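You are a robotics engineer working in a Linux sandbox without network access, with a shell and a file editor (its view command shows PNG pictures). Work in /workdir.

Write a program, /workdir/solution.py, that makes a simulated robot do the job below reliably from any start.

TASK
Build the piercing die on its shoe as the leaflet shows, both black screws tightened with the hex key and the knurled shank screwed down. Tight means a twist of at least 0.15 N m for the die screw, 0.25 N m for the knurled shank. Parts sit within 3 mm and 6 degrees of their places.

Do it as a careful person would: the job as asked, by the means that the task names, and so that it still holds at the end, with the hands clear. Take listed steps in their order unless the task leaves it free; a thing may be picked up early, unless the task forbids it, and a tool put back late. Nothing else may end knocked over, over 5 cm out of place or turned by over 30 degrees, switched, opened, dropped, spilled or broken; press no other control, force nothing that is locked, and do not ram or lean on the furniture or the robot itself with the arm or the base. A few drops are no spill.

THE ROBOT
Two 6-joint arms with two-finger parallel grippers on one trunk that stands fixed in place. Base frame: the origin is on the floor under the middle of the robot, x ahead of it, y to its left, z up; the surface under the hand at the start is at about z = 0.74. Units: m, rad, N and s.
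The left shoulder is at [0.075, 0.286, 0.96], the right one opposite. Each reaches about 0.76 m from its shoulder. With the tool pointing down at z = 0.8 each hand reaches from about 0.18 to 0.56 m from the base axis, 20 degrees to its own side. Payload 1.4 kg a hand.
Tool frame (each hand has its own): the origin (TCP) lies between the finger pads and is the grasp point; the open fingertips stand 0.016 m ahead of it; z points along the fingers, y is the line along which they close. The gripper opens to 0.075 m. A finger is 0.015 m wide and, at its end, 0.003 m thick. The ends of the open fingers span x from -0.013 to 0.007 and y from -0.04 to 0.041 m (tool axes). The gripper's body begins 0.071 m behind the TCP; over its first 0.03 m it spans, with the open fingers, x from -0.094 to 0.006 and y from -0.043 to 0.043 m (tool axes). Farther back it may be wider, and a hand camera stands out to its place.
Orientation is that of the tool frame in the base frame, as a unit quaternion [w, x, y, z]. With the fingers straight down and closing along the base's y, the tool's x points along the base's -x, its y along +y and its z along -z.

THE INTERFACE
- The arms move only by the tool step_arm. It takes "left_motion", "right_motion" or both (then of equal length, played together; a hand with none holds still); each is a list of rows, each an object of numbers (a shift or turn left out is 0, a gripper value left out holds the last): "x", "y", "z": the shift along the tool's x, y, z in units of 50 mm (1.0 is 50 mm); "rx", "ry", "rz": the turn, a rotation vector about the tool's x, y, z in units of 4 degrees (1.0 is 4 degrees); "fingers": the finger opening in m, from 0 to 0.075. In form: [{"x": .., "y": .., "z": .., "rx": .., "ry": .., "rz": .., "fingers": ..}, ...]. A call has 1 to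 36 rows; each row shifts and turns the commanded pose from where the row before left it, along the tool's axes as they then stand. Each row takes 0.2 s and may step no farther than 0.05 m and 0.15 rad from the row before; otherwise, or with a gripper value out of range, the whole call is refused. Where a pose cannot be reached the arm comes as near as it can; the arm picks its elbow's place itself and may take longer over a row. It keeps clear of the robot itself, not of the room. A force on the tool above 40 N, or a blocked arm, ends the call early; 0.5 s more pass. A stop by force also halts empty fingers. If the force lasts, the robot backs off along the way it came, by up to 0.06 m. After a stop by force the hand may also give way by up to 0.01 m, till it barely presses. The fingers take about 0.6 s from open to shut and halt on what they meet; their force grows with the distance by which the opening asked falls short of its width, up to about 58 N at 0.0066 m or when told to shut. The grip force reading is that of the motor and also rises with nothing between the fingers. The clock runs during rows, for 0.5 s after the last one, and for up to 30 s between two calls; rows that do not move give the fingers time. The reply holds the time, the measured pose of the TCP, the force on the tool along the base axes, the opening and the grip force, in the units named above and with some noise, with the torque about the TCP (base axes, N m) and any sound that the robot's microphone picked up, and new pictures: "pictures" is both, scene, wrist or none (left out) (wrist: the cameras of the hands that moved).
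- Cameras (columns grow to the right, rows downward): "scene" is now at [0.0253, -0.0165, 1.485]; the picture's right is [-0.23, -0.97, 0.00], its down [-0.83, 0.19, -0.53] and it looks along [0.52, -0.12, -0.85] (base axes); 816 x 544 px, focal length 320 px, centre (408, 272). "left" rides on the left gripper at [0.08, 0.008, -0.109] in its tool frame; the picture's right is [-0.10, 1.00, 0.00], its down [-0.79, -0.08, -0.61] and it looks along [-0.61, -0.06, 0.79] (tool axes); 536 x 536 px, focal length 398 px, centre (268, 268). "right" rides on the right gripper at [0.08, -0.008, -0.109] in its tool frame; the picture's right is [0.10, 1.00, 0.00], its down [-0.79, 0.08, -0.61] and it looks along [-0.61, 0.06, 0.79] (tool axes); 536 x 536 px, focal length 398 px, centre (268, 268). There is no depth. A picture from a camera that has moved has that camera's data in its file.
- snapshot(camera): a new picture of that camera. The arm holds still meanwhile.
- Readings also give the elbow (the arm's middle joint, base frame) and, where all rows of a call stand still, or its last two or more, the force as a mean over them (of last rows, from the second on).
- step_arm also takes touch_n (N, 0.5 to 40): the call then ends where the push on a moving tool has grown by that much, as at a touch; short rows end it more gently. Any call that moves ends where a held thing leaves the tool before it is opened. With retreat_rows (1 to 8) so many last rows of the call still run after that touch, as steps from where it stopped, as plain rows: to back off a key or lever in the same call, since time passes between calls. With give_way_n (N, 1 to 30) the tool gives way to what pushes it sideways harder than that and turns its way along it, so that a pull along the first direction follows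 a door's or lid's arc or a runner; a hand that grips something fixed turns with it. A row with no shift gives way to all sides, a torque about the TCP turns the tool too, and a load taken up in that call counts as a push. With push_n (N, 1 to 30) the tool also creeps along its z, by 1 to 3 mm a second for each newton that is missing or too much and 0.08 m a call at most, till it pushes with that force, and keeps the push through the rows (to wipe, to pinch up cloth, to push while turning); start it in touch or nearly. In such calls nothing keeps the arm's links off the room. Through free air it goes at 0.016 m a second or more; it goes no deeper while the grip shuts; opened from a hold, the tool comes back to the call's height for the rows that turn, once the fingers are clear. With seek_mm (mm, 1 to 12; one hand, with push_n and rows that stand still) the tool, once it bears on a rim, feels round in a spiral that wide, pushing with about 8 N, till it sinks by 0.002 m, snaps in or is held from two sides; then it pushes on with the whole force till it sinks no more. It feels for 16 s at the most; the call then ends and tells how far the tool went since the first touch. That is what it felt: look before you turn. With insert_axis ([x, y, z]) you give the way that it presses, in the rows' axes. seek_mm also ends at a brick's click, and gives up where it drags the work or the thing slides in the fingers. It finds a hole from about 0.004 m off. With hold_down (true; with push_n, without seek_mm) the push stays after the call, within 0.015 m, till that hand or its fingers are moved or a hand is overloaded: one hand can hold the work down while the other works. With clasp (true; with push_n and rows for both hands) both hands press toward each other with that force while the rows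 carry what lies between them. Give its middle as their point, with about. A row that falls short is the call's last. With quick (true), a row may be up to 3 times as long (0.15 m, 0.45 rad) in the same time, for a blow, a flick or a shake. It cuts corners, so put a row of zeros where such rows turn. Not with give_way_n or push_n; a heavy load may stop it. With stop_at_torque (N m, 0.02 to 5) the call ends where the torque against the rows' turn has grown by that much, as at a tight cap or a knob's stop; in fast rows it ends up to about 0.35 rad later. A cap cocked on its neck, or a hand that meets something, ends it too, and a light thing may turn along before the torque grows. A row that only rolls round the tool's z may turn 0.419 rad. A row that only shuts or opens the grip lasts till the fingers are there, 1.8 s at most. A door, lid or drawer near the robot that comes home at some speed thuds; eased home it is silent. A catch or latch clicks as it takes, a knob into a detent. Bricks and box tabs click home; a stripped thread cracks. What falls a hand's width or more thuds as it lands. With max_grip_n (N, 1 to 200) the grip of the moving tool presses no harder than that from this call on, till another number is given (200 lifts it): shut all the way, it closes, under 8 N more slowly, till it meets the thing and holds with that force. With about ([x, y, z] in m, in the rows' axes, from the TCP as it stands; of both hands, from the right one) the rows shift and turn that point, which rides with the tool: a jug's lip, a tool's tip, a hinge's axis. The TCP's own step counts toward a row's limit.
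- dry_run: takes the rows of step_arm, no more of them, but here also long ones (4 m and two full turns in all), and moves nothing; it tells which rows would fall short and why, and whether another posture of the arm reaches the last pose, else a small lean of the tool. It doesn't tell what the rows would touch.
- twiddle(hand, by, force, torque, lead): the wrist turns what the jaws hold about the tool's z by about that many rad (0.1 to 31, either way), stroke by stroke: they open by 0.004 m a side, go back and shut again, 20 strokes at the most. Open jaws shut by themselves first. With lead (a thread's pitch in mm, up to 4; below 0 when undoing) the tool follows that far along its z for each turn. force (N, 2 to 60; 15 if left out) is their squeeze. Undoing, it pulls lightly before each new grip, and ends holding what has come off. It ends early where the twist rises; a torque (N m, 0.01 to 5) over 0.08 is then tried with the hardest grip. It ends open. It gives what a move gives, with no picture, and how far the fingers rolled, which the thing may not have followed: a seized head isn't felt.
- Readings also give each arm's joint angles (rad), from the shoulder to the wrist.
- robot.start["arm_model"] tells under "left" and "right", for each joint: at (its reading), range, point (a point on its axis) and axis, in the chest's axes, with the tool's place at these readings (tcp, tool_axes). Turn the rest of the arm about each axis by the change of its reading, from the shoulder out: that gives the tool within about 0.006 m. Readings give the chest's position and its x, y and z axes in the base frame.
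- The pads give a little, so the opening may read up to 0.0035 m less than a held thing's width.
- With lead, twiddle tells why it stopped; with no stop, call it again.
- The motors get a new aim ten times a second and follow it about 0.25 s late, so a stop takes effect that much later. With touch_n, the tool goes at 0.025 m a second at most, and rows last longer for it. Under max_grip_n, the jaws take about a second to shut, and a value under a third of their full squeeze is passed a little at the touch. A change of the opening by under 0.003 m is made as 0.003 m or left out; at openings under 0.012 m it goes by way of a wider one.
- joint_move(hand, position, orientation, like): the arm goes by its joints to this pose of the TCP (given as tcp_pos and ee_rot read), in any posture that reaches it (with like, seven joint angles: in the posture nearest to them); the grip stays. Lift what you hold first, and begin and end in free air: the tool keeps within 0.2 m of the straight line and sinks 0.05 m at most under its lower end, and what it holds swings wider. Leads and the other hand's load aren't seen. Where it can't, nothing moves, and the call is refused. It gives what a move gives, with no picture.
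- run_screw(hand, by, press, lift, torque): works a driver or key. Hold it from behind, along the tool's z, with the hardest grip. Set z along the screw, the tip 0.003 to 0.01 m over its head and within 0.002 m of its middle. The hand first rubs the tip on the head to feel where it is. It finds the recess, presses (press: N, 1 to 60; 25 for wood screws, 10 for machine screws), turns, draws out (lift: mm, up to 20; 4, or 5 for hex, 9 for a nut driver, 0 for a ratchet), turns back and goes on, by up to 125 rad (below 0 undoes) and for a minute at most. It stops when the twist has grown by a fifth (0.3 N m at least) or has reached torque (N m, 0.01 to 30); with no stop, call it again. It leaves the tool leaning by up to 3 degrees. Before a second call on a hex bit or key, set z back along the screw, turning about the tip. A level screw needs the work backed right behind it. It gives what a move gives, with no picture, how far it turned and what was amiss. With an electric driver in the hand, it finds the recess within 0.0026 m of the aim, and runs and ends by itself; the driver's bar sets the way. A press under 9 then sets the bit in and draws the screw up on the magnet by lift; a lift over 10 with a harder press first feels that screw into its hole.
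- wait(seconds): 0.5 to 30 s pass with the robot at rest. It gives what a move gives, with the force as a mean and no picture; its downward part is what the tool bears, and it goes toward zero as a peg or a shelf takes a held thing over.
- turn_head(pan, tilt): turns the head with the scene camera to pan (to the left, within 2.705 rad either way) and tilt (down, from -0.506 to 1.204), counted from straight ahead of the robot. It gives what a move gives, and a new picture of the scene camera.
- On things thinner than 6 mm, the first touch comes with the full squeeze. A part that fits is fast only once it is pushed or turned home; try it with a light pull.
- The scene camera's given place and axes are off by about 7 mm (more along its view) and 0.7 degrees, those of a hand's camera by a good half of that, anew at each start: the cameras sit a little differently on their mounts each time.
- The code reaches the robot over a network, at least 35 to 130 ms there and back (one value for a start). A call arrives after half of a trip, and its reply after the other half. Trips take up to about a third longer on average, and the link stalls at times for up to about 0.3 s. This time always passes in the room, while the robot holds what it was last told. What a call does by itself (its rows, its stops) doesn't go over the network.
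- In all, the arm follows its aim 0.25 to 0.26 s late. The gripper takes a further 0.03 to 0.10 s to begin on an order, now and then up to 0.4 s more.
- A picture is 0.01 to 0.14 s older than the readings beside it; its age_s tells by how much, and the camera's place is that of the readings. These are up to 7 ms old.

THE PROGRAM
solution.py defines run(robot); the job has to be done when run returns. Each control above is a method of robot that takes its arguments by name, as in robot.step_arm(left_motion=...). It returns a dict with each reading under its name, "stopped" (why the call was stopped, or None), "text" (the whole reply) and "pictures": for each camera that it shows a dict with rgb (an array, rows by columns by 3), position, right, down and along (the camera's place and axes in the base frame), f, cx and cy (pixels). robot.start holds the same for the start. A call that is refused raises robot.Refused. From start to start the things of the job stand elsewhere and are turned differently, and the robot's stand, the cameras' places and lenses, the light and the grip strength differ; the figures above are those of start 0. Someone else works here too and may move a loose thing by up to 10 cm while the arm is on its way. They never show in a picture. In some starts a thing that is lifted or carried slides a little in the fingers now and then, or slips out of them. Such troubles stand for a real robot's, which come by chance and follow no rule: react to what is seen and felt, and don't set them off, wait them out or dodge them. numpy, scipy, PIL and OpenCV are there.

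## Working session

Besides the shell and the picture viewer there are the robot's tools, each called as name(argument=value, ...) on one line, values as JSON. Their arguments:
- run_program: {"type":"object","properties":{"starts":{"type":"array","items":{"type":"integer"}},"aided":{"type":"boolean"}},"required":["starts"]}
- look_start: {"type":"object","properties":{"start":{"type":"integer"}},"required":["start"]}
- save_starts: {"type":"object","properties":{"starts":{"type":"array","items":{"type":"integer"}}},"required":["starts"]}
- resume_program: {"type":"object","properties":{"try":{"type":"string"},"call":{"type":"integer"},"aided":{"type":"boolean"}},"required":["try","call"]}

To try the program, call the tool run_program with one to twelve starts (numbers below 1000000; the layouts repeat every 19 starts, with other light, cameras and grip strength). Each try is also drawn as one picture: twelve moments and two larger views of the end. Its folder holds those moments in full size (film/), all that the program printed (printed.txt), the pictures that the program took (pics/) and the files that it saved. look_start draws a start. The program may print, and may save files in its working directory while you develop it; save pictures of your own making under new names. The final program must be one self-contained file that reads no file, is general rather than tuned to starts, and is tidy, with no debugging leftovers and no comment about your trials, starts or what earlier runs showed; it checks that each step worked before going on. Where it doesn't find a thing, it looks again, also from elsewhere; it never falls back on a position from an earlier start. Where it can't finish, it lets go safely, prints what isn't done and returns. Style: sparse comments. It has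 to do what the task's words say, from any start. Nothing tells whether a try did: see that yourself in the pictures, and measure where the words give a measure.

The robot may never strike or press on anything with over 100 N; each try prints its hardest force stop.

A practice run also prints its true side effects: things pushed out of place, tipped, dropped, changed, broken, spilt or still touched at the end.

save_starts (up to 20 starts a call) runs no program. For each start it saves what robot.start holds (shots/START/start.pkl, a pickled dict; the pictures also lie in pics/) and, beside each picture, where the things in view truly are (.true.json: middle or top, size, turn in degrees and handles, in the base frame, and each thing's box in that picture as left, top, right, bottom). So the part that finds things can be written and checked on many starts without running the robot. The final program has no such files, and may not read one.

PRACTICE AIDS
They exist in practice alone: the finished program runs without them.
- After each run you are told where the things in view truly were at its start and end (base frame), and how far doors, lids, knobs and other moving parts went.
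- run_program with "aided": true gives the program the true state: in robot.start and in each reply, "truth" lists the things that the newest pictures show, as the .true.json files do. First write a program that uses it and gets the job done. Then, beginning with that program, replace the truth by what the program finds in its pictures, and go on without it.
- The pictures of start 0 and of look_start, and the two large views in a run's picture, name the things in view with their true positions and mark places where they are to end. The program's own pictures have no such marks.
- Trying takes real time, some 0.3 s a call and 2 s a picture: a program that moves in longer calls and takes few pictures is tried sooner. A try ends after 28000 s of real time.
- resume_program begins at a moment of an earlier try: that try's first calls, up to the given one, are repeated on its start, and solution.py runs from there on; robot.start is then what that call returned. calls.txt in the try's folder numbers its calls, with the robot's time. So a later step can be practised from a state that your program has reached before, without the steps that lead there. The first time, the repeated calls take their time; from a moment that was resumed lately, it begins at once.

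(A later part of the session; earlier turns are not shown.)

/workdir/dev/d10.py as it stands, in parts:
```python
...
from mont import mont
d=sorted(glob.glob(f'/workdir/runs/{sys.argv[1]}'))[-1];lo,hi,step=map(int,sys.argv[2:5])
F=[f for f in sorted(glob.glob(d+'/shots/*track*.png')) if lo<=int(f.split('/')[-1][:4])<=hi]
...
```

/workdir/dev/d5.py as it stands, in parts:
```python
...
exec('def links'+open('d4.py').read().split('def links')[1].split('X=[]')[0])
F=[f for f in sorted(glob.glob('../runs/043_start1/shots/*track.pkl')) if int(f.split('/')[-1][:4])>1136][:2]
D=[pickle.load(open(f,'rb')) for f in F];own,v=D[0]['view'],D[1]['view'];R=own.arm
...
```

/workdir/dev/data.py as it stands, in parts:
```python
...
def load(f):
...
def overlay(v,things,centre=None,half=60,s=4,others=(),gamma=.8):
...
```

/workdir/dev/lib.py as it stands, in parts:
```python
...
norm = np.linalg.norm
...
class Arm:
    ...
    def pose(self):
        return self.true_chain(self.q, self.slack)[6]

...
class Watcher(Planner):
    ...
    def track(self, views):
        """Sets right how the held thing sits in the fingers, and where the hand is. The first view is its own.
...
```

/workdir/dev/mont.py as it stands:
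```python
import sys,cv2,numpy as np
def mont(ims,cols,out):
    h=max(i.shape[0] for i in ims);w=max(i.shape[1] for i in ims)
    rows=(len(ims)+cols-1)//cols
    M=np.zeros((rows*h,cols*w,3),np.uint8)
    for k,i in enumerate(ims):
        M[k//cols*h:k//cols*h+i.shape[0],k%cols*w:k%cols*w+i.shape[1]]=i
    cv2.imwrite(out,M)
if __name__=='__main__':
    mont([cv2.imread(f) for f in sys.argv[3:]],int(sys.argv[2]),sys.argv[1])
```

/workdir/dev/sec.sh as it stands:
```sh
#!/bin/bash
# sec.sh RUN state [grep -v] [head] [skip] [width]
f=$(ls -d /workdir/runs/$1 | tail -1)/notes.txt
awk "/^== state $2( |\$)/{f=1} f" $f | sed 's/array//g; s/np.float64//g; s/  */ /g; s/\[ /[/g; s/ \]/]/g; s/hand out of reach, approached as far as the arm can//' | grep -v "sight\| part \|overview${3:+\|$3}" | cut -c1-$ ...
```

View /workdir/v/a.png

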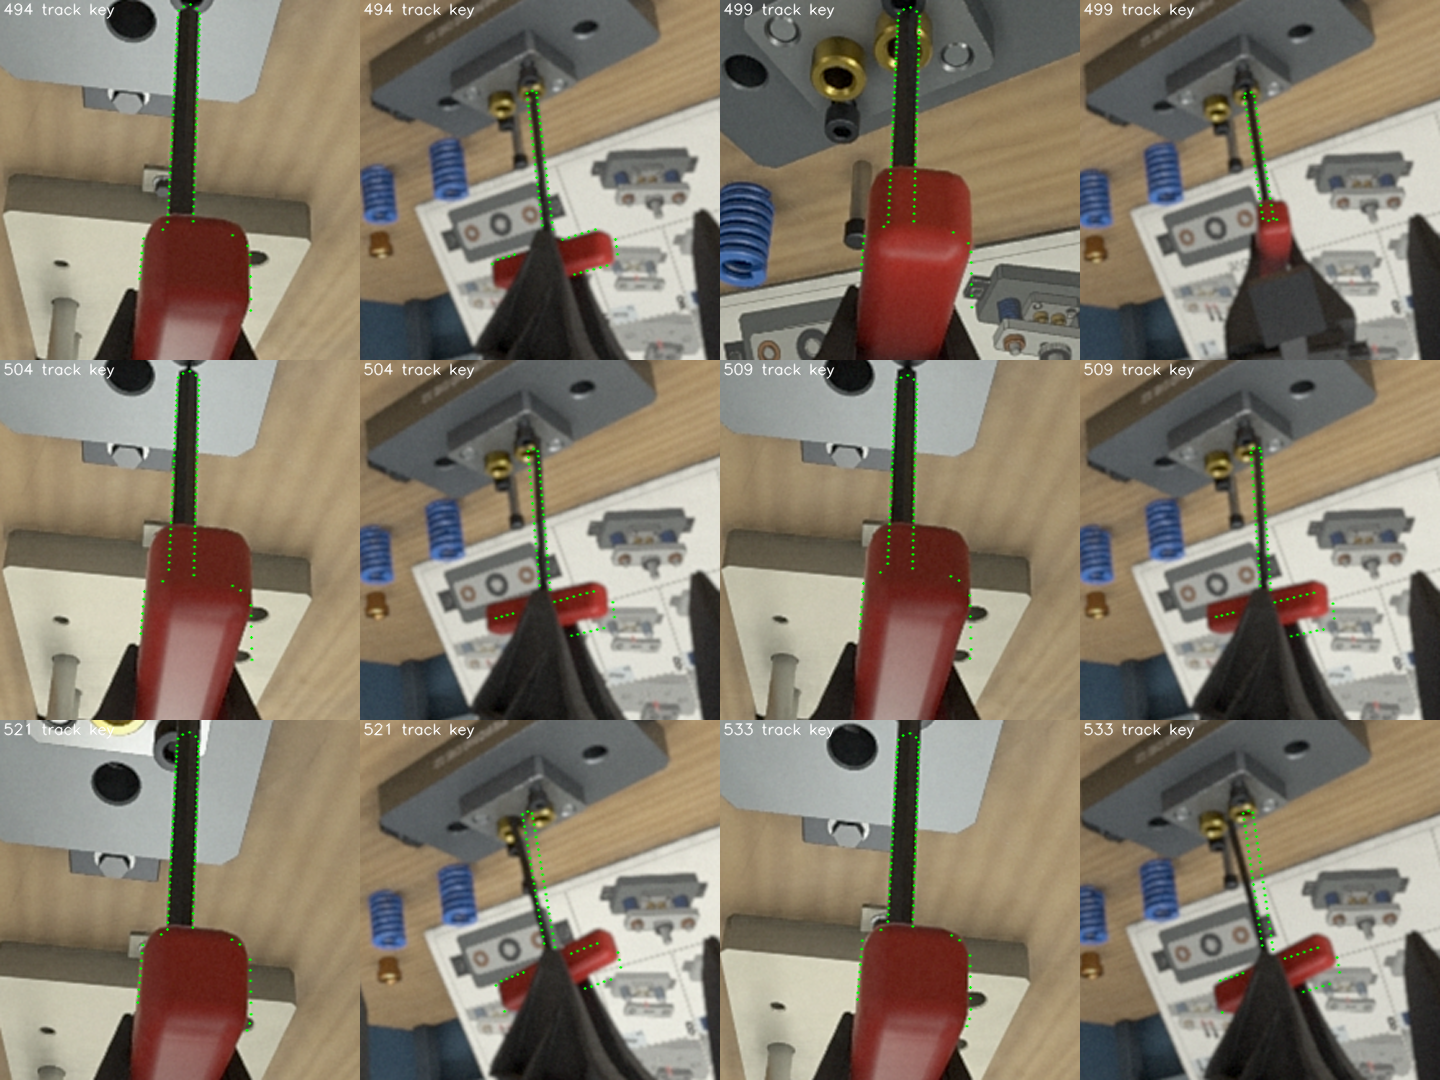

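```bash
cd /workdir; cat src/m4_edges.py; sed -n 1,140p src/m3_things.py
```

```text
# ---------------------------------------------------------------- edge fitting

def edge_points(view, thing, pose, others):
    """Points and tangents, in the thing's frame, of the edges that the view should show."""
    to_camera = inverse(view.pose) @ pose
    eye = inverse(to_camera)[:3, 3]
    shape = thing.shape
    step = max(4 * norm(eye) / view.f, shape.radius / 22)
    lines = []
    if shape.round or thing.kind == 'key':
        for solid in shape.solids:
            hull = cv2.convexHull(view.pixels(apply(to_camera, solid.vertices)).astype(np.float32), returnPoints=False)
            lines.append(polygon(solid.vertices[hull[:, 0]], step))
    if thing.kind != 'key':
        top = shape.solids[-1 if shape.round else 0]
        steepness = (eye[2] - top.pose[2, 3] - top.half[2]) / norm(eye)
        if steepness > (0.2 if shape.round else 0.14):
            lines.append(polygon(top.section(top.half[2], top.chamfer), step))
            lines += [ring(*hole, 20) for hole in shape.holes if steepness > 0.2]
    if not lines:
        return np.zeros((0, 3)), np.zeros((0, 3))
    points, tangents = (np.vstack(column) for column in zip(*lines))
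    if thing.kind == 'spring':  # its coil ends lie under its full height
        points[:, 2] = points[:, 2].clip(3, shape.height - 3)
    world = apply(pose, points)
    seen = view.shows(view.project(world))
    seen &= ~Obstacles([Thing(thing.kind, pose), *others, *view.screens]).hidden(world, view.pose[:3, 3])
    return points[seen], tangents[seen]


def find_edges(image, pixels, normals, reach):
    """Offset along each normal to the strongest edge nearby, and its strength."""
    s = np.arange(-reach - 1, reach + 1.01, 0.5)
    profile = sample(image, pixels[:, None] + s[:, None] * normals[:, None])
    slope, s = norm(profile[:, 2:] - profile[:, :-2], axis=2), s[1:-1]
    k = np.argmax((slope * np.exp(-0.5 * (s / reach) ** 2))[:, 1:-1], 1) + 1
    a, b, c = (slope[np.arange(len(k)), k + j] for j in (-1, 0, 1))
    return s[k] + 0.5 * np.clip(0.5 * (a - c) / np.minimum(a - 2 * b + c, -1e-6), -1, 1), b


class Group:
    """Things that keep their places to each other, in the frame of a point near them."""
    kind = None

    def __init__(self, members, point):
        self.members, self.pose = members, shift(*point)

    def edges(self, view, pose, others):
        lines = []
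        for thing in self.members:
            local = inverse(self.pose) @ thing.pose
            points, tangents = edge_points(view, thing, pose @ local, [t for t in others if t is not thing])
            lines.append((apply(local, points), tangents @ local[:3, :3].T))
        return (np.vstack(column) for column in zip(*lines))


def motions(views, thing, pose, freedom):
    """How a thing moves in each view, and last in the world: by its freedom, and by each camera's play."""
    count = freedom.shape[1]
    ways = np.zeros((len(views) + 1, 6, count + 3 * len(views)))
    ways[..., :count] = freedom
    for i, view in enumerate(views):
        columns, play = slice(count + 3 * i, count + 3 * i + 3), pose[:3, :3].T @ view.play
        ways[i, :3, columns] -= play
        if view.carries is thing:
            ways[:, :3, columns] += play
    return ways


class Fit:
    """A thing's pose fitted to edges in some views.

    The pose moves along the columns of freedom (twists in the thing's frame, each as long as its
    expected error). Gives the share of edge points that were matched, and the information gained.
    """

    def __init__(self, views, thing, pose, freedom, others=(), reaches=(6, 4, 2, 2), start=0.0):
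        ways = motions(views, thing, pose, freedom)
        size = ways.shape[2]
        moved = np.zeros(size) + start
        self.poses, self.share = [pose @ twist(x) for x in ways @ moved], 0.0
        images = [view.image for view in views]
        for reach in reaches:
            terms = [self.match(*seen, thing, others, reach) for seen in zip(views, images, self.poses)]
            J, offsets, strength = (np.concatenate(column) for column in zip(*terms))
            self.count = len(offsets)
            if self.count < 12:
                self.share = 0.0
                break
            # Blur makes a part look a little thicker or thinner, in each view by its own amount.
            swell = np.repeat(0.4 * (thing.kind in PARTS) * np.eye(len(views)), [len(term[1]) for term in terms], 0)
            A = np.c_[np.vstack([term[0] @ way for term, way in zip(terms, ways)]), swell]
            step = np.zeros(A.shape[1])
            for scale in (reach / 1.5, reach / 3, reach / 5, reach / 5):
                weights = np.clip(strength / 6 - 0.4, 0, 1) / (scale ** 2 + (offsets - A @ step) ** 2) / 4
                covariance = np.linalg.inv(A.T * weights @ A + np.eye(len(step)))
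                step = covariance @ (A.T * weights @ offsets - np.pad(moved, (0, len(views))))
            moved += step[:size]
            self.poses = [T @ twist(x) for T, x in zip(self.poses, ways @ step[:size])]
            self.share = np.mean((abs(offsets - A @ step) < 0.8) & (strength > 4))
            self.information, self.covariance = J.T * weights @ J, ways[-1] @ covariance[:size, :size] @ ways[-1].T
        self.pose = self.poses[-1]
        self.moved = moved[:freedom.shape[1]]  #dbg

    @staticmethod
    def match(view, image, pose, thing, others, reach):
        if isinstance(thing, Group):
            points, tangents = thing.edges(view, pose, others)
        else:
            points, tangents = edge_points(view, thing, pose, others)
        T = inverse(view.pose) @ pose
        local = apply(T, points)
        pixels = view.pixels(local)
        normals = unit(view.pixels(apply(T, points + 0.1 * tangents)) - pixels)[:, ::-1] * (-1, 1)
        offsets, strength = find_edges(image, pixels, normals, reach)
        depth = np.maximum(local[:, 2:], 1)
        pull = np.c_[normals, -(normals * local[:, :2] / depth).sum(1)] * view.f / depth @ T[:3, :3]
        return np.c_[pull, np.cross(points, pull)], offsets, strength


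def wide_fit(views, thing, pose, freedom, others, random):
    """The better of the fits from a pose and from the most promising one farther off."""
    ways, outlines = motions(views, thing, pose, freedom), []
    for view in views:
        points, tangents = (a[::2] for a in edge_points(view, thing, pose, others))
        along = unit(view.project(apply(pose, points + 0.1 * tangents)) - view.project(apply(pose, points)))
        outlines.append((points, 1.5 * along[:, ::-1] * (-1, 1), cv2.GaussianBlur(view.image, (0, 0), 1)))
    best = np.zeros(ways.shape[2])
    for block in (slice(freedom.shape[1]), slice(freedom.shape[1], None)) * 2:
        draws = np.tile(best, (1200, 1))
        draws[1:, block] = random.normal(size=draws[1:, block].shape) * random.uniform(0.3, 3, (1199, 1))
        score = -1.5 * (draws ** 2).sum(1)
        for view, way, (points, across, image) in zip(views, ways, outlines):
            moves = (draws @ way.T)[:, None]
            pixels = view.project(apply(pose, points + moves[..., :3] + np.cross(moves[..., 3:], points)))
            score += np.minimum(norm(sample(image, pixels + across) - sample(image, pixels - across), axis=2), 30).sum(1)
        best = draws[score.argmax()]
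    near, far = (Fit(views, thing, pose, freedom, others, (6, 3, 2, 2), start) for start in (0, best))
    note('    wide', near.share, near.count, far.share, far.count)  #dbg
    return far if far.share * far.count ** 0.5 > 1.03 * near.share * near.count ** 0.5 else near


def freedom(pose, *motions):
    """Twists in a thing's frame for motions in the world: (direction, size) or (axis, size, point)."""
    columns = [np.r_[np.multiply(m[0], m[1]), 0, 0, 0] if len(m) == 2
               else m[1] * np.r_[np.cross(m[2], m[0]), m[0]] for m in motions]
    return adjoint(inverse(pose)) @ np.array(columns).T


def sliding(thing, pose, mm, angle, lift=0.01):
    middle = apply(pose, UP * thing.shape.height / 2)
    return freedom(pose, ((1, 0, 0), mm), ((0, 1, 0), mm), (UP, lift), (UP, angle, middle))


def loose(mm, angle):
    return np.diag([mm] * 3 + [angle] * 3)


def register(view, thing, others, span):
    """Fits the pose of a big thing that may lie span pixels from where it is expected."""
    if span < 8:
        return Fit([view], thing, thing.pose, loose(3, 0.015), others, (span, 3, 2, 2))
    image = view.image
    slope = np.sqrt((cv2.Sobel(image, -1, 1, 0) ** 2 + cv2.Sobel(image, -1, 0, 1) ** 2).sum(2))
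    slope = cv2.GaussianBlur(np.minimum(slope, 100), (0, 0), 2) * view.free
    offsets = np.mgrid[-span:span + 1:2, -span:span + 1:2].reshape(2, -1).T
    fits = []
    for turn in (0, -0.05, 0.05) if span > 25 else (0,):
        pose = thing.pose @ rot_z(turn)
        points = edge_points(view, thing, pose, others)[0]
        if len(points):
            best = offsets[sample(slope, view.project(apply(pose, points)) + offsets[:, None]).mean(1).argmax()]
            pose = shift(*view.pose[:3, :2] @ best * apply(inverse(view.pose), pose[:3, 3])[2] / view.f) @ pose
        fits.append(Fit([view], thing, pose, loose(15, 0.05), others, (8, 6, 4, 3, 2, 2)))
    return max(fits, key=lambda fit: fit.share)


# ---------------------------------------------------------------- things

COLOURS = ['steel', 'polished', 'black', 'brass', 'bronze', 'blue', 'grey', 'bright', 'hole', 'cream', 'red']


def ring(x, y, z, radius, count=24):
    """Points on a level circle and their tangents."""
    a = np.arange(count) * 2 * np.pi / count
    return np.c_[x + radius * np.cos(a), y + radius * np.sin(a), z + 0 * a], np.c_[-np.sin(a), np.cos(a), 0 * a]


def polygon(corners, step):
    """Points along a closed polygon and their tangents."""
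    sides = np.roll(corners, -1, 0) - corners
    ends = np.r_[0, np.cumsum(norm(sides, axis=1))]
    count = max(int(ends[-1] / step), 8)
    at = (np.arange(count) + 0.5) * ends[-1] / count
    i = np.searchsorted(ends, at) - 1
    tangents = unit(sides[i])
    return corners[i] + tangents * (at - ends[i])[:, None], tangents


class Solid:
    """An upright cylinder (one size) or slab with cut corners (two sizes), from z0 to z1."""

    def __init__(self, z0, z1, size, colour, corner=0.0, chamfer=0.6, at=np.eye(4), sides=24):
        self.round = np.isscalar(size)
        self.half = np.r_[np.ones(2) * size, z1 - z0] / 2
        self.pose = at @ shift(z=(z0 + z1) / 2)
        self.colour, self.corner, self.chamfer, self.sides = colour, corner, chamfer, sides
        h = self.half[2]
        self.vertices = np.vstack([self.section(z, inset) for z, inset in
                                   ((-h, chamfer), (chamfer - h, 0), (h - chamfer, 0), (h, chamfer))])

    def section(self, z, inset=0.0):
        a, b = self.half[:2] - inset
        if self.round:
            return apply(self.pose, ring(0, 0, z, a, self.sides)[0])
        c = max(self.corner, 0.1)
        half = np.array([(a, b - c), (a - c, b), (c - a, b), (-a, b - c)])
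        return apply(self.pose, np.c_[np.vstack([half, -half]), np.full(8, z)])

    def surface(self, step):
        """Points on the solid, and their normals times the area that each stands for."""
        a, b, h = self.half
        levels = max(round(2 * h / step), 2)
        points, normals = [], []
        for z in ((np.arange(levels) + 0.5) / levels * 2 - 1) * h:
            around, tangents = polygon(self.section(z), step)
            points.append(around)
            normals.append(np.cross(tangents, self.pose[:3, 2]) * norm(np.diff(around, axis=0), axis=1).max() * 2 * h / levels)
        fine = min(step * 0.7, a / 2.6)
        x, y = np.meshgrid(*(np.arange(0.5 - round(w / fine), round(w / fine)) * w / round(w / fine) for w in (a, b)))
        inside = np.hypot(x, y) < a if self.round else abs(x) + abs(y) < a + b - self.corner
        for s in (-1, 1):
            points.append(apply(self.pose, np.c_[x[inside], y[inside], np.full(inside.sum(), s * h)]))
            normals.append(np.tile(s * self.pose[:3, 2] * 4 * a * b / x.size, (inside.sum(), 1)))
        return np.vstack(points), np.vstack(normals)


class Shape:
    """Solids, and the mouths (x, y, z, radius) of the holes in their top faces."""

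    def __init__(self, solids, holes=()):
        self.solids, self.holes = solids, np.reshape(holes, (-1, 4))
        self.vertices = np.vstack([s.vertices for s in solids])
        self.height = self.vertices[:, 2].max()
        self.radius = norm(self.vertices[:, :2], axis=1).max()
        self.round = all(s.round for s in solids)
        self.skin = np.vstack([polygon(s.section(z), 8 + self.radius / 10)[0] for s in solids
                               for z in np.linspace(-s.half[2], s.half[2], 2 + int(s.half[2] / 8))])
        faces = [s.surface(1.6 + (self.radius + self.height / 4) / 14) for s in solids]
        self.points, self.normals = (np.vstack(column) for column in zip(*faces))
        self.colours = np.repeat([COLOURS.index(s.colour) for s in solids], [len(f[0]) for f in faces])
        for x, y, z, radius in self.holes:
            mouth = (norm(self.points[:, :2] - (x, y), axis=1) < radius) & (self.normals[:, 2] != 0)
            self.colours[mouth] = COLOURS.index('hole')


def turned(*steps, bore=0):
    """A round part from its (length, diameter, colour) steps, foot first."""
    levels = np.cumsum([0] + [step[0] for step in steps])
    solids = [Solid(z0, z1, d, colour) for z0, z1, (_, d, colour) in zip(levels, levels[1:], steps)]
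    return Shape(solids, [(0, 0, levels[-1], bore / 2)] if bore else ())


def drilled(size, corner, height, colour, holes, extras=()):
    return Shape([Solid(0, height, size, colour, corner, 0.3), *extras], [(x, y, height, r) for x, y, r in holes])


def clamps(x, size, height, colour):
    return [solid for s in (-1, 1) for solid in (Solid(0, height, size, colour, at=shift(s * x)),
                                                 Solid(height, height + 7, 15, colour, at=shift(s * x)))]


PINS, SCREWS = ((-23, 18), (23, -18)), ((23, 18), (-23, -18))
PILLARS, PUNCHES = ((-58, 0), (58, 0)), ((-12.5, 0), (12.5, 0))
RACK_HOLES = ((-75, 55, 8.4), (-25, 55, 8.4), (25, 55, 5.4), (75, 55, 5.4), (-75, 0, 5.4), (-25, 0, 5.4),
              (25, 0, 4), (75, 0, 4), (-50, -55, 4.4), (0, -55, 8.4), (50, -55, 8.4))
LEAN = shift(z=4) @ rot_y(np.pi / 6)


def holes(places, radius):
    return [(x, y, radius) for x, y in places]


SHAPES = {
    'shoe': drilled((180, 100), 6, 25, 'grey', holes(PILLARS, 9) + holes(PINS, 5.9) + holes(SCREWS, 4.85),
                    clamps(104, (28, 40), 8, 'grey')),
    'rack': drilled((200, 165), 4, 25, 'cream', RACK_HOLES, clamps(111, (22, 22), 5, 'cream')),
    'block': drilled((68, 56), 3, 16, 'grey', holes(PINS, 6.1) + holes(SCREWS, 4.9) + holes(PUNCHES, 9.1)),
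    'plate': drilled((160, 50), 5, 18, 'bright', holes(PILLARS, 13.1) + holes(PUNCHES, 6.1) + [(0, 0, 5.1)]),
    'pin': turned((35, 10, 'steel')),
    'button': turned((16, 16, 'brass'), (9, 19, 'brass'), bore=10.5),
    'screw': turned((21, 8, 'black'), (8, 13, 'black')),
    'pillar': turned((110, 16, 'polished')),
    'spring': turned((50, 32, 'blue'), bore=18),
    'bush': turned((18, 24, 'bronze'), (9, 30, 'bronze'), bore=17),
    'punch': turned((37, 10, 'steel'), (10, 14, 'black')),
    'shank': turned((16, 7, 'black'), (10, 44, 'black'), (37, 20, 'steel')),
    'stand': drilled((50, 50), 3, 25, 'cream', [(0, 0, 4.4)], clamps(35, (20, 20), 4, 'cream')),
    'key': Shape([Solid(0, 100, 6.75, 'black', sides=6), Solid(100, 118, (80, 18), 'red', 3, 2.5)]),
    'leaflet': Shape([Solid(0, 300, (150, 423), 'cream', at=LEAN @ shift(74)), Solid(0, 4, (300, 423), 'cream', at=shift(149))]),
    'card': Shape([Solid(-1, 0, (297, 420), 'cream', chamfer=0)]),
    'die': Shape([Solid(25, 116, (160, 50), 'grey')]),
    'hand': Shape([Solid(-85, -45, (104, 96), 'black', at=shift(-44)), Solid(-215, -85, 80, 'black', at=shift(-44)),
                   Solid(-130, -98, (110, 50), 'black', at=shift(50))]),
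    'trunk': Shape([Solid(45, 116, (260, 850), 'grey', at=shift(38)), Solid(110, 800, 110, 'grey'),
                    *[Solid(110, 260, 120, 'grey', at=shift(60, y)) for y in (-300, 300)]]),
}


PARTS = {'pin': 2, 'block': 1, 'button': 2, 'screw': 2, 'pillar': 2, 'spring': 2, 'plate': 1, 'bush': 2, 'punch': 2,
         'shank': 1, 'key': 1}
REVERSIBLE = ('pin', 'pillar', 'spring')
# How far from upright a part comes to rest on a flat top, in degrees.
RESTS = {'pin': (0, 90), 'block': (0,), 'button': (0, 85, 180), 'screw': (81, 180), 'pillar': (90,),
         'spring': (0, 90), 'plate': (0,), 'bush': (0, 81, 180), 'punch': (0, 87), 'shank': (108,), 'key': (90,)}
```

```bash
cd /workdir; cat dev/data.py | head -60; cat dev/d11.py; cat src/m2_view.py; du -sh runs; df -h . | tail -1
```

```text
from lib import *
import glob
from mont import mont
def load(f):
    d=pickle.load(open(f,'rb'))
    arms={n:Arm(n,d['start']) for n in('left','right')};V=[]
    for n,p,q,sl,w in d['views']:
        a=arms.get(n)
        if a: a.q,a.slack,a.width=q,sl,w
        V.append(View(p,a))
    T={}
    for L in d['truth']:
        for t in L or []: T[(t['name'],tuple(np.round(t['centre'],2)))]=t
    return arms,V,list(T.values())
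def ortho(v,x0,x1,y0,y1,z,s):
    x,y=np.meshgrid(np.arange(x1,x0,-s),np.arange(y1,y0,-s),indexing='ij')
    return sample(v.rgb,v.project(np.dstack([x,y,0*x+z])))[:,:,::-1].copy()
class Run:
    def __init__(s,f):
        if not f.endswith('pkl'): f=sorted(glob.glob(f'/workdir/runs/{f}/log.pkl'))[-1]
        s.d=d=pickle.load(open(f,'rb'));s.arms={n:Arm(n,d['start']) for n in('left','right')}
        for a,e in zip(s.arms.values(),d['err']): a.error=e
        s.things=[Thing(*t) for t in d['things']];s.truth=list((d['truth'] or {}).values())
        s.pics=[l for l in d['log'] if l[0] in('pic','cal')]
    def view(s,l):
        if isinstance(l,int): l=s.pics[l]
        a=s.arms[l[1]];a.q,a.slack,a.width=l[4:7];p=dict(s.d['start']['pictures'][l[1]],rgb=l[3]);v=View(p,a);v.tag=l[2];return v
    def thing(s,k): return [t for t in s.things if t.kind==k][0]
def overlay(v,things,centre=None,half=60,s=4,others=(),gamma=.8):
    im=np.clip((v.rgb[:,:,::-1]/255.)**gamma*255,0,255).astype(np.uint8)
    c=np.array([268,268]) if centre is None else np.clip(v.project(centre).astype(int),half,536-half)
    if centre is None: half=268
    im=cv2.resize(im[c[1]-half:c[1]+half,c[0]-half:c[0]+half],None,fx=s,fy=s,interpolation=cv2.INTER_CUBIC)
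    for t in things:
        P=edge_points(v,t,t.pose,others)[0]
        for p in v.project(apply(t.pose,P)): cv2.circle(im,tuple(np.round(((p-c+half+.5)*s-.5)*8).astype(int).tolist()),7,(0,255,0),-1,cv2.LINE_AA,3)
    return im
Arm.astray=np.zeros(3)
def state(f):
    b=Builder.__new__(Builder);b.__dict__.update(pickle.load(open('/workdir/runs/'+f,'rb')));b.__dict__.setdefault('holder',None);b.__dict__.setdefault('doubt',1.0);b.clouds={a:hand_cloud(a.side) for a in b.arms}
    for t in b.things: t.shape=SHAPES[t.kind]
    return b
def tilt_of(h): return round(np.degrees(np.arctan2(h.pose[0,2],-h.pose[2,2])))
def layout_dir(n): return '019_start1' if n==1 else f'024_start{n}' if n in(0,3,4,6,7,8,9) else f'025_start{n}'
def layout(n):
    b=layout0(n)
    for t in b.things: t.shape=SHAPES[t.kind]
    r=Run(layout_dir(n));b.views=[r.view(l) for l in r.pics];b.locate_leaflet(b.views);b.truth=r.truth
    b.bench[b.bench[:,0]>b.bench[:,0].mean(),0]-=45
    return b
def layout0(n): return state(layout_dir(n)+'/'+sorted(glob.glob(f'/workdir/runs/{layout_dir(n)}/state*.pkl'))[0].split('/')[-1])
exec('KIND='+open('/workdir/dev/x_common.py').read().split('KIND=')[1].split('def finish')[0])

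def fresh(n):
    import re
    for d in sorted(glob.glob('/workdir/runs/0[4-9]*_start*')+glob.glob('/workdir/runs/1*_start*'),reverse=True):
        if int(d.split('start')[1])%19==n and int(d.split('/')[-1][:3])>=47 and os.path.exists(d+'/log.pkl') and (S:=glob.glob(d+'/state*.pkl')):
            return state(min(S,key=lambda f:int(re.findall(r'state(\d+)',f)[0]))[len('/workdir/runs/'):])
    return layout(n)
import glob,re,sys,collections,numpy as np
S=collections.defaultdict(list)
for f in sorted(sum((glob.glob(f'/workdir/runs/{p}/notes.txt') for p in sys.argv[1:]),[])):
    kind=None;first=False
    for l in open(f):
        w=l.split()
        if len(w)>1 and w[1]=='plan': kind=w[0];first=True
        if w and w[0]=='track' and kind:
            S[kind].append(float(w[2]))
            if float(w[2])<=.42 and kind!='key' and first: print(f.split('/')[-2],kind,l.strip()[:70])
            first=False
for k,v in S.items(): print(k,len(v),np.percentile(v,[0,5,25,50]).round(2))


# ---------------------------------------------------------------- pictures

def camera_frame(picture):
    u, _, v = np.linalg.svd(np.c_[picture['right'], picture['down'], picture['along']])
    return frame(u @ v, 1000 * np.array(picture['position']) - BENCH)


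def sample(image, pixels):
    """Bilinear look-up at an array of (column, row)."""
    points = np.asarray(pixels, np.float32).reshape(-1, 2)
    count = len(points)
    grid = np.zeros((-(-count // 1024) * 1024 or 1024, 2), np.float32)
    grid[:count] = points
    values = cv2.remap(image, grid.reshape(-1, 1024, 2), None, cv2.INTER_LINEAR)
    return values.reshape(len(grid), *image.shape[2:])[:count].reshape(*np.shape(pixels)[:-1], *image.shape[2:])


class View:
    """A picture with its camera's pose; that of a hand camera follows the arm's calibration."""
    play, carries, screens = np.zeros((3, 3)), None, ()

    def __init__(self, picture, arm=None):
        self.rgb = np.ascontiguousarray(picture['rgb'])
        self.f = picture['f']
        self.centre = np.array([picture['cx'], picture['cy']]) - 0.5
        self.arm = arm
        self.pose = camera_frame(picture)
        if arm:
            self.q, self.slack, self.width = arm.q, arm.slack, arm.width
        self.update()

    def update(self):
        self.free = np.zeros(self.rgb.shape[:2], np.uint8)
        self.free[2:-2, 2:-2] = 1
        if self.arm:
            self.tool = self.arm.true_chain(self.q, self.slack)[6]
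            self.pose = self.tool @ self.arm.eye
            for side in (-1, 1):
                slices = [[(x, side * (self.width / 2 + y), z) for x, y in ((7, 0), (7, thick), (low, 0))]
                          for z, low, thick in FINGER]
                for a, b in zip(slices, slices[1:]):
                    self.hide(apply(self.tool, a + b), 4)
            self.hide(apply(self.tool, list(product((7,), (-150, 150), (-54, -105)))), 4)

    def hide(self, points, border=2):
        local = apply(inverse(self.pose), points)
        if (local[:, 2] > 5).all():
            hull = cv2.convexHull(np.round(self.pixels(local)).astype(np.int32))
            cv2.fillConvexPoly(self.free, hull, 0)
            cv2.polylines(self.free, [hull], True, 0, 2 * border)

    def pixels(self, local):
        return local[..., :2] / np.maximum(local[..., 2:], 1) * self.f + self.centre

    def project(self, points):
        return self.pixels(apply(inverse(self.pose), points))

    def on_plane(self, pixels, z):
        rays = (np.asarray(pixels) - self.centre) / self.f @ self.pose[:3, :2].T + self.pose[:3, 2]
        return self.pose[:3, 3] + rays * (z - self.pose[2, 3]) / np.minimum(rays[..., 2:], -1e-3)

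    def shows(self, pixels):
        return sample(self.free, pixels) > 0

    @property
    def image(self):
        return cv2.GaussianBlur(self.rgb.astype(np.float32), (0, 0), 0.7)
32G	runs
/dev/vda        252G   34G   48G  42% /
```

```bash
cd /workdir; dev/sec.sh 053_start6 1637 "host\|settle\|lag\|wide\|miss" 70 1 150; dev/sec.sh 053_start6 469 "host\|settle\|lag\|wide\|miss\|wound" 50 20 150
```

```text
== state 1637 
 vantages 82 [(402, 134, 13), (484, 96, 12)] barred 1
 track 3 0.86 251 [-0.77 2.32 0.05] slip [0.81 0.1 -0.36 0.09 1.16 -0.19] arm [0.85 2.53 0.11] [1.12 0.41 0.48]
 down 16.15 10.47 [-0.48 -0.71] F [1.7 2.7 7.9] -0.6
 track 3 0.87 239 [1.25 3.39 1.64] slip [0.27 -0.08 -0.92 0.11 0.37 -0.16] arm [2.76 5.19 1.53] [1.21 0.45 0.48]
 foot [2.53 0.39 -3.8]
 PECK 0.0 0.0 inf
 track 3 0.87 239 [-0. 2.6 -1.35] slip [0.53 -0.07 -0.43 0.11 1.19 -0.19] arm [1.86 3.76 -1.22] [1.15 0.47 0.46]
 down 14.29 8.89 [1.56 -1.15] F [1.8 0.8 5.] -0.4
 track 3 0.86 229 [1.1 0.43 2.29] slip [0.09 0.03 -0.36 -0.01 -0.35 -0.01] arm [2.88 4.33 1.01] [1.2 0.43 0.5]
 foot [5.17 -3.2 -3.75]
 PECK -0.0 0.0 inf
 down 15.84 10.43 [0.22 -1.54] F [0.7 -0.5 4.4] 0.1
 track 3 0.86 227 [0.35 -0.53 2.6] slip [0.02 0.02 -0.07 -0.03 -0.08 0.01] arm [2.16 3.24 1.37] [1.25 0.46 0.51]
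 foot [3.06 -0.71 -3.66]
 PECK -0.41 1.75 inf
 down 15.8 10.46 [1.11 -0.16] F [-2. 1. 5.] 0.6
 track 3 0.87 226 [0.36 1.3 2.69] slip [0.19 0.02 -0.45 -0.02 -0.08 -0.01] arm [2.3 4.87 1.41] [1.19 0.44 0.5]
 foot [1.74 -1.02 -3.57]
 PECK -1.72 0.52 inf
 down 14.97 8.69 [1.61 -1.2] F [-1.1 0.5 5.1] 0.3
 track 3 0.88 225 [-0.67 1. 2.67] slip [0.28 0.04 -0.52 -0. 0.01 -0.01] arm [1.33 4.43 1.41] [1.16 0.42 0.49]
 foot [1.32 -3.27 -4.04]
 PECK -1.31 -1.23 inf
 down 15.21 6.78 [3.26 -4.4] F [-3.6 0.5 5.6] 1.2
 track 3 0.85 228 [-1.1 1.53 3.33] slip [0.27 0.01 -0.99 -0.03 -0.36 0.01] arm [0.82 5.1 1.92] [1.13 0.4 0.48]
 foot [5.28 -4.9 -3.78]
 PECK 0.41 -1.75 inf
 down 14.82 9.72 [0.26 -2.26] F [0.5 0.9 4.6] 0.1
 track 3 0.87 232 [0.4 -1.99 2.52] slip [-0.4 0.07 -0.05 -0.03 -0.03 0.] arm [2.14 1.86 1.09] [1.21 0.43 0.51]
 foot [5.76 -3.46 -4.]
 PECK 1.72 -0.52 inf
 down 16.16 10.84 [0.66 -1.84] F [0.8 -0.4 5.2] 0.8
 track 3 0.88 232 [0.29 -1.14 2.22] slip [-0.22 0.03 -0.06 -0.06 0.12 0.04] arm [2.12 2.5 0.87] [1.24 0.45 0.5]
 foot [5.36 -2.43 -3.99]
 PECK 1.31 1.23 inf
 track 3 0.87 249 [-0.48 -0.91 -0.49] slip [0.25 0.05 0.11 -0.02 0.81 -0.04] arm [1.8 2.03 -1.61] [1.09 0.42 0.45]
 down 15.08 9.25 [1.79 -1.54] F [1.3 1.6 5.6] 1.1
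 track 3 0.89 229 [1.72 1.37 2.96] slip [0.01 -0.02 -0.64 -0.04 -0.62 0.04] arm [3.31 3.7 1.17] [1.22 0.45 0.49]
 foot [1.64 -4.36 -4.04]
 PECK -3.23 -1.59 inf
 down 15.23 8.54 [1.43 -3.41] F [1.9 1. 5.3] 1.2
 track 3 0.89 229 [0.78 1.42 2.68] slip [0.25 -0.03 -0.68 -0.04 -0.38 0.01] arm [2.56 3.44 0.98] [1.23 0.46 0.5]
 foot [2.83 -5.07 -4.26]
 PECK -1.68 -3.19 inf
 down 15.37 9.38 [2.53 -0.91] F [2.2 1.8 5.8] -0.8
 track 3 0.87 228 [-1.03 2.76 2.76] slip [0.52 -0.06 -1.05 -0.04 -0.35 0.] arm [0.92 4.51 1.06] [1.14 0.41 0.48]
 foot [3.88 -2.86 -3.84]
 PECK 0.52 -3.56 inf
 down 15.29 9.06 [2.1 -3.94] F [2.2 1.2 5.2] 0.3
 track 3 0.89 227 [-0.71 1.76 3.17] slip [0.34 0.02 -0.78 0.01 -0.2 -0.03] arm [1.24 3.54 1.48] [1.19 0.43 0.49]
 foot [5.78 -4.91 -4.15]
 PECK 2.51 -2.58 inf
 down 14.29 8.93 [0.61 -0.74] F [-2.3 0.6 4.8] -0.2
 track 3 0.91 243 [-1.29 3.24 2.54] slip [0.18 -0. -0.7 -0.01 -0.14 -0.01] arm [0.62 5.04 0.78] [1.09 0.41 0.47]
 foot [6.29 0.18 -4.33]
 PECK 3.55 -0.61 inf
 down 16.06 11.07 [0.05 -2.31] F [1.9 0.2 4.6] 0.0
 track 3 0.88 247 [-1.23 1.62 2.43] slip [0.04 0.01 -0.47 0. 0.02 0.01] arm [0.68 3.4 0.68] [1.05 0.39 0.47]
 foot [4.05 1.54 -4.04]
 PECK 3.23 1.59 inf
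 down 14.84 9.41 [-0.03 -0.44] F [-3.7 0.8 4.] -0.3
 track 3 0.88 248 [-1.5 2.29 2.54] slip [0.02 0.02 -0.5 0.01 -0.02 0.01] arm [0.38 4.11 0.77] [1.17 0.46 0.48]
 foot [4.03 3.7 -4.12]
 PECK 1.68 3.19 inf
 track 3 0.83 271 [-0.37 0.97 0.47] slip [0.19 0.01 -0.25 0.01 0.4 -0.] arm [1.71 2.45 -1.16] [1.07 0.43 0.48]
 down -0.17 -1 [-2.21 0.93] F [-0.4 1. 0.9] -0.6
== state 1924 put the key back
== state 1924 fit a pillar
pillar plan left 1.06 1.28 tilt 40 [-5.92 0. 64.39] drop 0 [542.92 263.75 61.] to [504.11 -123.07 5.5]
 head [486.44 -41.97 52.4] 0.66 53 (([3.56, 4.97, 0.1]), 8.0, 0) 
 in [-0.13 0.56 -2.9] [-0.8 0.4 1.8]
 track 3 0.87 306 [-0.34 -0.98 0.13] slip [0.46 0.05 0.53 0.03 0.72 -0.19] arm [-0.58 0.68 0.46] [0.95 1.43 0.65]
 head [486.43 -41.96 52.16] 0.75 53 (([3.57, 4.96, -0.66]), -112.0, 0) 
 in [0.1 0.63 -2.28] [3.4 0.4 0.]
 track 3 0.88 306 [0.07 -1.09 0.58] slip [-0.11 -0.01 -0.51 -0.04 0.22 -0.14] arm [-0.08 0.33 0.25] [0.95 1.41 0.66]
 head [486.41 -41.98 52.07] 0.57 53 (([3.59, 4.98, -0.57]), 128.0, 0) 
 in [0.72 -0.61 -3.15] [0.7 -0.7 0.8]
 track 3 0.84 307 [-0.39 -0.56 -0.48] slip [0.39 -0.02 0.2 -0.02 0.09 -0.05] arm [-0.47 0.61 -0.32] [0.97 1.45 0.65]
 head [486.41 -41.98 52.03] 0.62 53 (([3.59, 4.98, -0.53]), 8.0, 0) 
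 in [-0.04 0.24 -2.95] [-4.2 -1.6 -0.5]
 track 3 0.88 306 [-0.94 -0.75 0.11] slip [0.62 0.02 0.28 -0.01 -0.08 -0.08] arm [-1.02 0.3 0.41] [0.95 1.42 0.64]
 head [486.4 -41.98 51.87] 0.66 53 (([3.6 , 4.98, -1.37]), -112.0, 0) 
 in [1.31 1.01 -1.4] [-1.4 -1. 0.3]
 track 3 0.86 307 [-1.43 -0.85 0.67] slip [0.57 0.04 0.32 -0.02 0.21 -0.12] arm [-1.55 0.45 0.97] [0.52 0.35 0.45]
 head [486.4 -41.98 51.87] 0.4 53 (([3.6 , 4.98, -1.37]), -112.0, 0) 
 in [0.1 -0.1 -2.36] [2.1 -0.6 3.]
 track 3 0.89 302 [-1.62 -0.71 0.25] slip [0.21 0.03 0.59 -0.02 0.23 -0.03] arm [-1.65 0.35 0.5] [0.51 0.34 0.43]
 head [486.36 -41.98 52.17] 0.47 53 (([3.64, 4.98, -1.67]), 128.0, 0) 
 in [0.99 0.41 -2.49] [-0.1 0.3 1.]
 track 3 0.89 305 [-0.66 -1.9 0.56] slip [0.73 -0.04 -0.36 -0.03 0.6 -0.08] arm [-0.85 0.16 0.67] [0.51 0.34 0.42]
 head [486.35 -42. 52.34] 0.49 53 (([3.65, 5. , -1.84]), 128.0, 0) 
 in [0.6 0.24 -2.02] [0.2 0.2 1.8]
 track 3 0.89 304 [0.1 -1.36 0.39] slip [0.12 -0.03 -0.52 -0.09 0.28 -0.07] arm [-0. 0.23 0.16] [0.92 1.38 0.66]
 head [486.35 -42.02 52.42] 0.47 53 (([3.65, 5.02, -2.92]), 58.0, 0) 
 in [1.13 0.47 -2.6] [-0.7 0.1 0.3]
 track 3 0.88 301 [-0.01 -1.84 0.12] slip [0.67 -0.01 0.26 -0.07 0.48 -0.08] arm [-0.12 -0.21 0.44] [0.95 1.44 0.66]
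 head [486.35 -42.03 52.49] 0.61 51 (([3.65, 5.03, -2.99]), -52.0, 0) 
 in [0.83 0.13 -1.57] [-0.1 -0.3 1.2]
 track 3 0.86 301 [-0.9 -0.7 -0.06] slip [0.49 -0.01 -0.24 -0.05 -0.4 0.] arm [-0.9 0.21 -0.01] [0.51 0.34 0.43]
 head [486.37 -42.05 52.3] 0.45 53 (([3.63, 5.05, -2.8]), -109.0, 0) 
 in [1.18 -0. -2.59] [-0.2 1. 0.6]
 track 3 0.85 306 [-0.41 -1.04 0.37] slip [0.57 -0.01 -0. -0.04 0.2 -0.04] arm [-0.48 0.41 0.55] [0.95 1.44 0.65]
 head [486.35 -42.1 52.4] 0.49 53 (([3.65, 5.1 , -2.9]), 144.0, 0) 
 in [-0.23 0.03 -1.68] [0.5 -0.3 0.5]
 track 3 0.83 299 [-0.21 -1.6 0.17] slip [0.19 -0.04 -0.63 -0.02 0.26 -0.01] arm [-0.32 0.05 -0.07] [0.95 1.43 0.65]
 head [486.34 -42.13 52.61] 0.49 53 (([3.66, 5.13, -3.11]), 144.0, 0) 
 in [0.22 -0.07 -3.27] [0.4 0. 0.9]
 track 3 0.88 295 [-0.25 -1.62 0.18] slip [0.67 0.06 -0.07 0.07 0.25 -0.03] arm [-0.37 -0.06 0.37] [0.97 1.44 0.65]
 head [486.36 -42.12 52.84] 0.51 53 (([3.64, 5.12, -3.34]), 144.0, 0) 
 in [0.4 -0.22 -4.47] [-0.3 -1.3 1.]
 STOP right stopped in row 18 (right hand): the torque grew by the amount asked; the commanded pose is now the measured one [] [2.7 2.3 1.] 17.2
 track 3 0.88 295 [-0.38 -1.33 -0.27] slip [0.13 -0.06 -0.84 -0.08 0.27 -0.04] arm [-0.49 0.4 -0.6] [0.96 1.43 0.65]
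 head [486.36 -42.11 52.66] 0.49 53 (([3.64, 5.11, -4.16]), 110.0, 0) 
 in [0.19 0.2 -1.25] [-0.2 0.9 1.]
 track 3 0.84 301 [-1.02 -0.09 -0.27] slip [0.99 0.06 0.28 -0.05 -0.38 -0.04] arm [-1. 0.78 0.22] [0.95 1.41 0.65]
 head [486.38 -42.09 52.9] 0.53 53 (([3.62, 5.09, -4.4]), 110.0, 0) 
 in [1. 0.6 -1.94] [-1.1 0. 1.3]
 track 3 0.85 300 [-0.45 -1.18 -0.27] slip [0.54 -0.13 -0.57 -0.11 0.4 -0.01] arm [-0.56 0.72 -0.33] [0.89 1.34 0.65]
 head [486.35 -42.11 52.62] 0.47 53 (([3.65, 5.11, -4.12]), 110.0, 0) 
```

```bash
cd /workdir/dev; export OMP_NUM_THREADS=1; dev=1; ./sec.sh 053_start6 1637 "settle\|lag\|wide" 28 1 150; cat > e1.py <<'E'
import sys
from data import *
d=sorted(glob.glob(f'/workdir/runs/{sys.argv[1]}'))[-1];lo,hi=map(int,sys.argv[2:4]);half=int(sys.argv[4]) if len(sys.argv)>4 else 45
F=[f for f in sorted(glob.glob(d+'/shots/*track.pkl')) if lo<=int(f.split('/')[-1][:4])<=hi][:12]
I=[]
for f in F:
    s=pickle.load(open(f,'rb'));t=s['things'][0];v=s['view']
    near=[o for o in s['all'] if o is not s['held'] and o.kind not in('trunk','leaflet') and norm((o.middle-t.pose[:3,3])[:2])<45]
    im=overlay(v,[t]+near,t.pose[:3,3],half,180/half,others=[t]+near)
    cv2.putText(im,f.split('/')[-1][:8],(3,14),0,.5,(255,255,255),1,cv2.LINE_AA);I.append(im)
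mont(I,3 if len(I)%3==0 else 4,'/workdir/v/a.png')
E
python e1.py 053_start6 1637 1675
```

```text
== state 1637 
 vantages 82 [(402, 134, 13), (484, 96, 12)] barred 1
 host right 0.0 0 [0. 0. 0. 0. 0. 0.] [2. 2. 2.]
 host left 0.71 66 [-0.39 1.28 -2.52 -0.12 -0.1 0.01] [1.31 1.44 0.6]
 host left 0.74 58 [0.28 1.29 -2.63 -0.09 0. 0.] [0.63 1.92 0.6]
 track 3 0.86 251 [-0.77 2.32 0.05] slip [0.81 0.1 -0.36 0.09 1.16 -0.19] arm [0.85 2.53 0.11] [1.12 0.41 0.48]
 miss [0.1 0.55 -0.7]
 down 16.15 10.47 [-0.48 -0.71] F [1.7 2.7 7.9] -0.6
 host right 0.0 9 [-0.42 0.44 -0.97 0.01 0.01 -0.] [2. 2. 2.]
 host left 0.63 54 [-0.64 1.09 -2.66 -0.06 -0.01 0.] [0.65 1.94 0.6]
 host left 0.54 63 [0.56 2.77 -4.35 -0.04 -0.07 -0.] [1.36 1.44 0.63]
 track 3 0.87 239 [1.25 3.39 1.64] slip [0.27 -0.08 -0.92 0.11 0.37 -0.16] arm [2.76 5.19 1.53] [1.21 0.45 0.48]
 foot [2.53 0.39 -3.8]
 PECK 0.0 0.0 inf
 host right 0.0 0 [0. 0. 0. 0. 0. 0.] [2. 2. 2.]
 host left 0.68 65 [1.12 3.16 -3.86 -0.06 -0.12 0.01] [1.36 1.44 0.63]
 host left 0.53 58 [0.39 1.27 -2.73 -0.04 -0.03 0.01] [0.7 1.94 0.6]
 track 3 0.87 239 [-0. 2.6 -1.35] slip [0.53 -0.07 -0.43 0.11 1.19 -0.19] arm [1.86 3.76 -1.22] [1.15 0.47 0.46]
 miss [-0.68 -0.89 -2.18]
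 down 14.29 8.89 [1.56 -1.15] F [1.8 0.8 5.] -0.4
 host right 0.0 8 [0. 0. 0. 0. 0. 0.] [2. 2. 2.]
 host left 0.58 55 [-0.04 1.12 -2.78 -0.07 -0.01 0.01] [0.66 1.94 0.6]
 host left 0.69 64 [1.22 3.29 -4. -0.03 -0.1 0.01] [1.34 1.41 0.63]
 track 3 0.86 229 [1.1 0.43 2.29] slip [0.09 0.03 -0.36 -0.01 -0.35 -0.01] arm [2.88 4.33 1.01] [1.2 0.43 0.5]
 foot [5.17 -3.2 -3.75]
 PECK -0.0 0.0 inf
 miss [0.12 -0.04 -1.33]
 down 15.84 10.43 [0.22 -1.54] F [0.7 -0.5 4.4] 0.1
```

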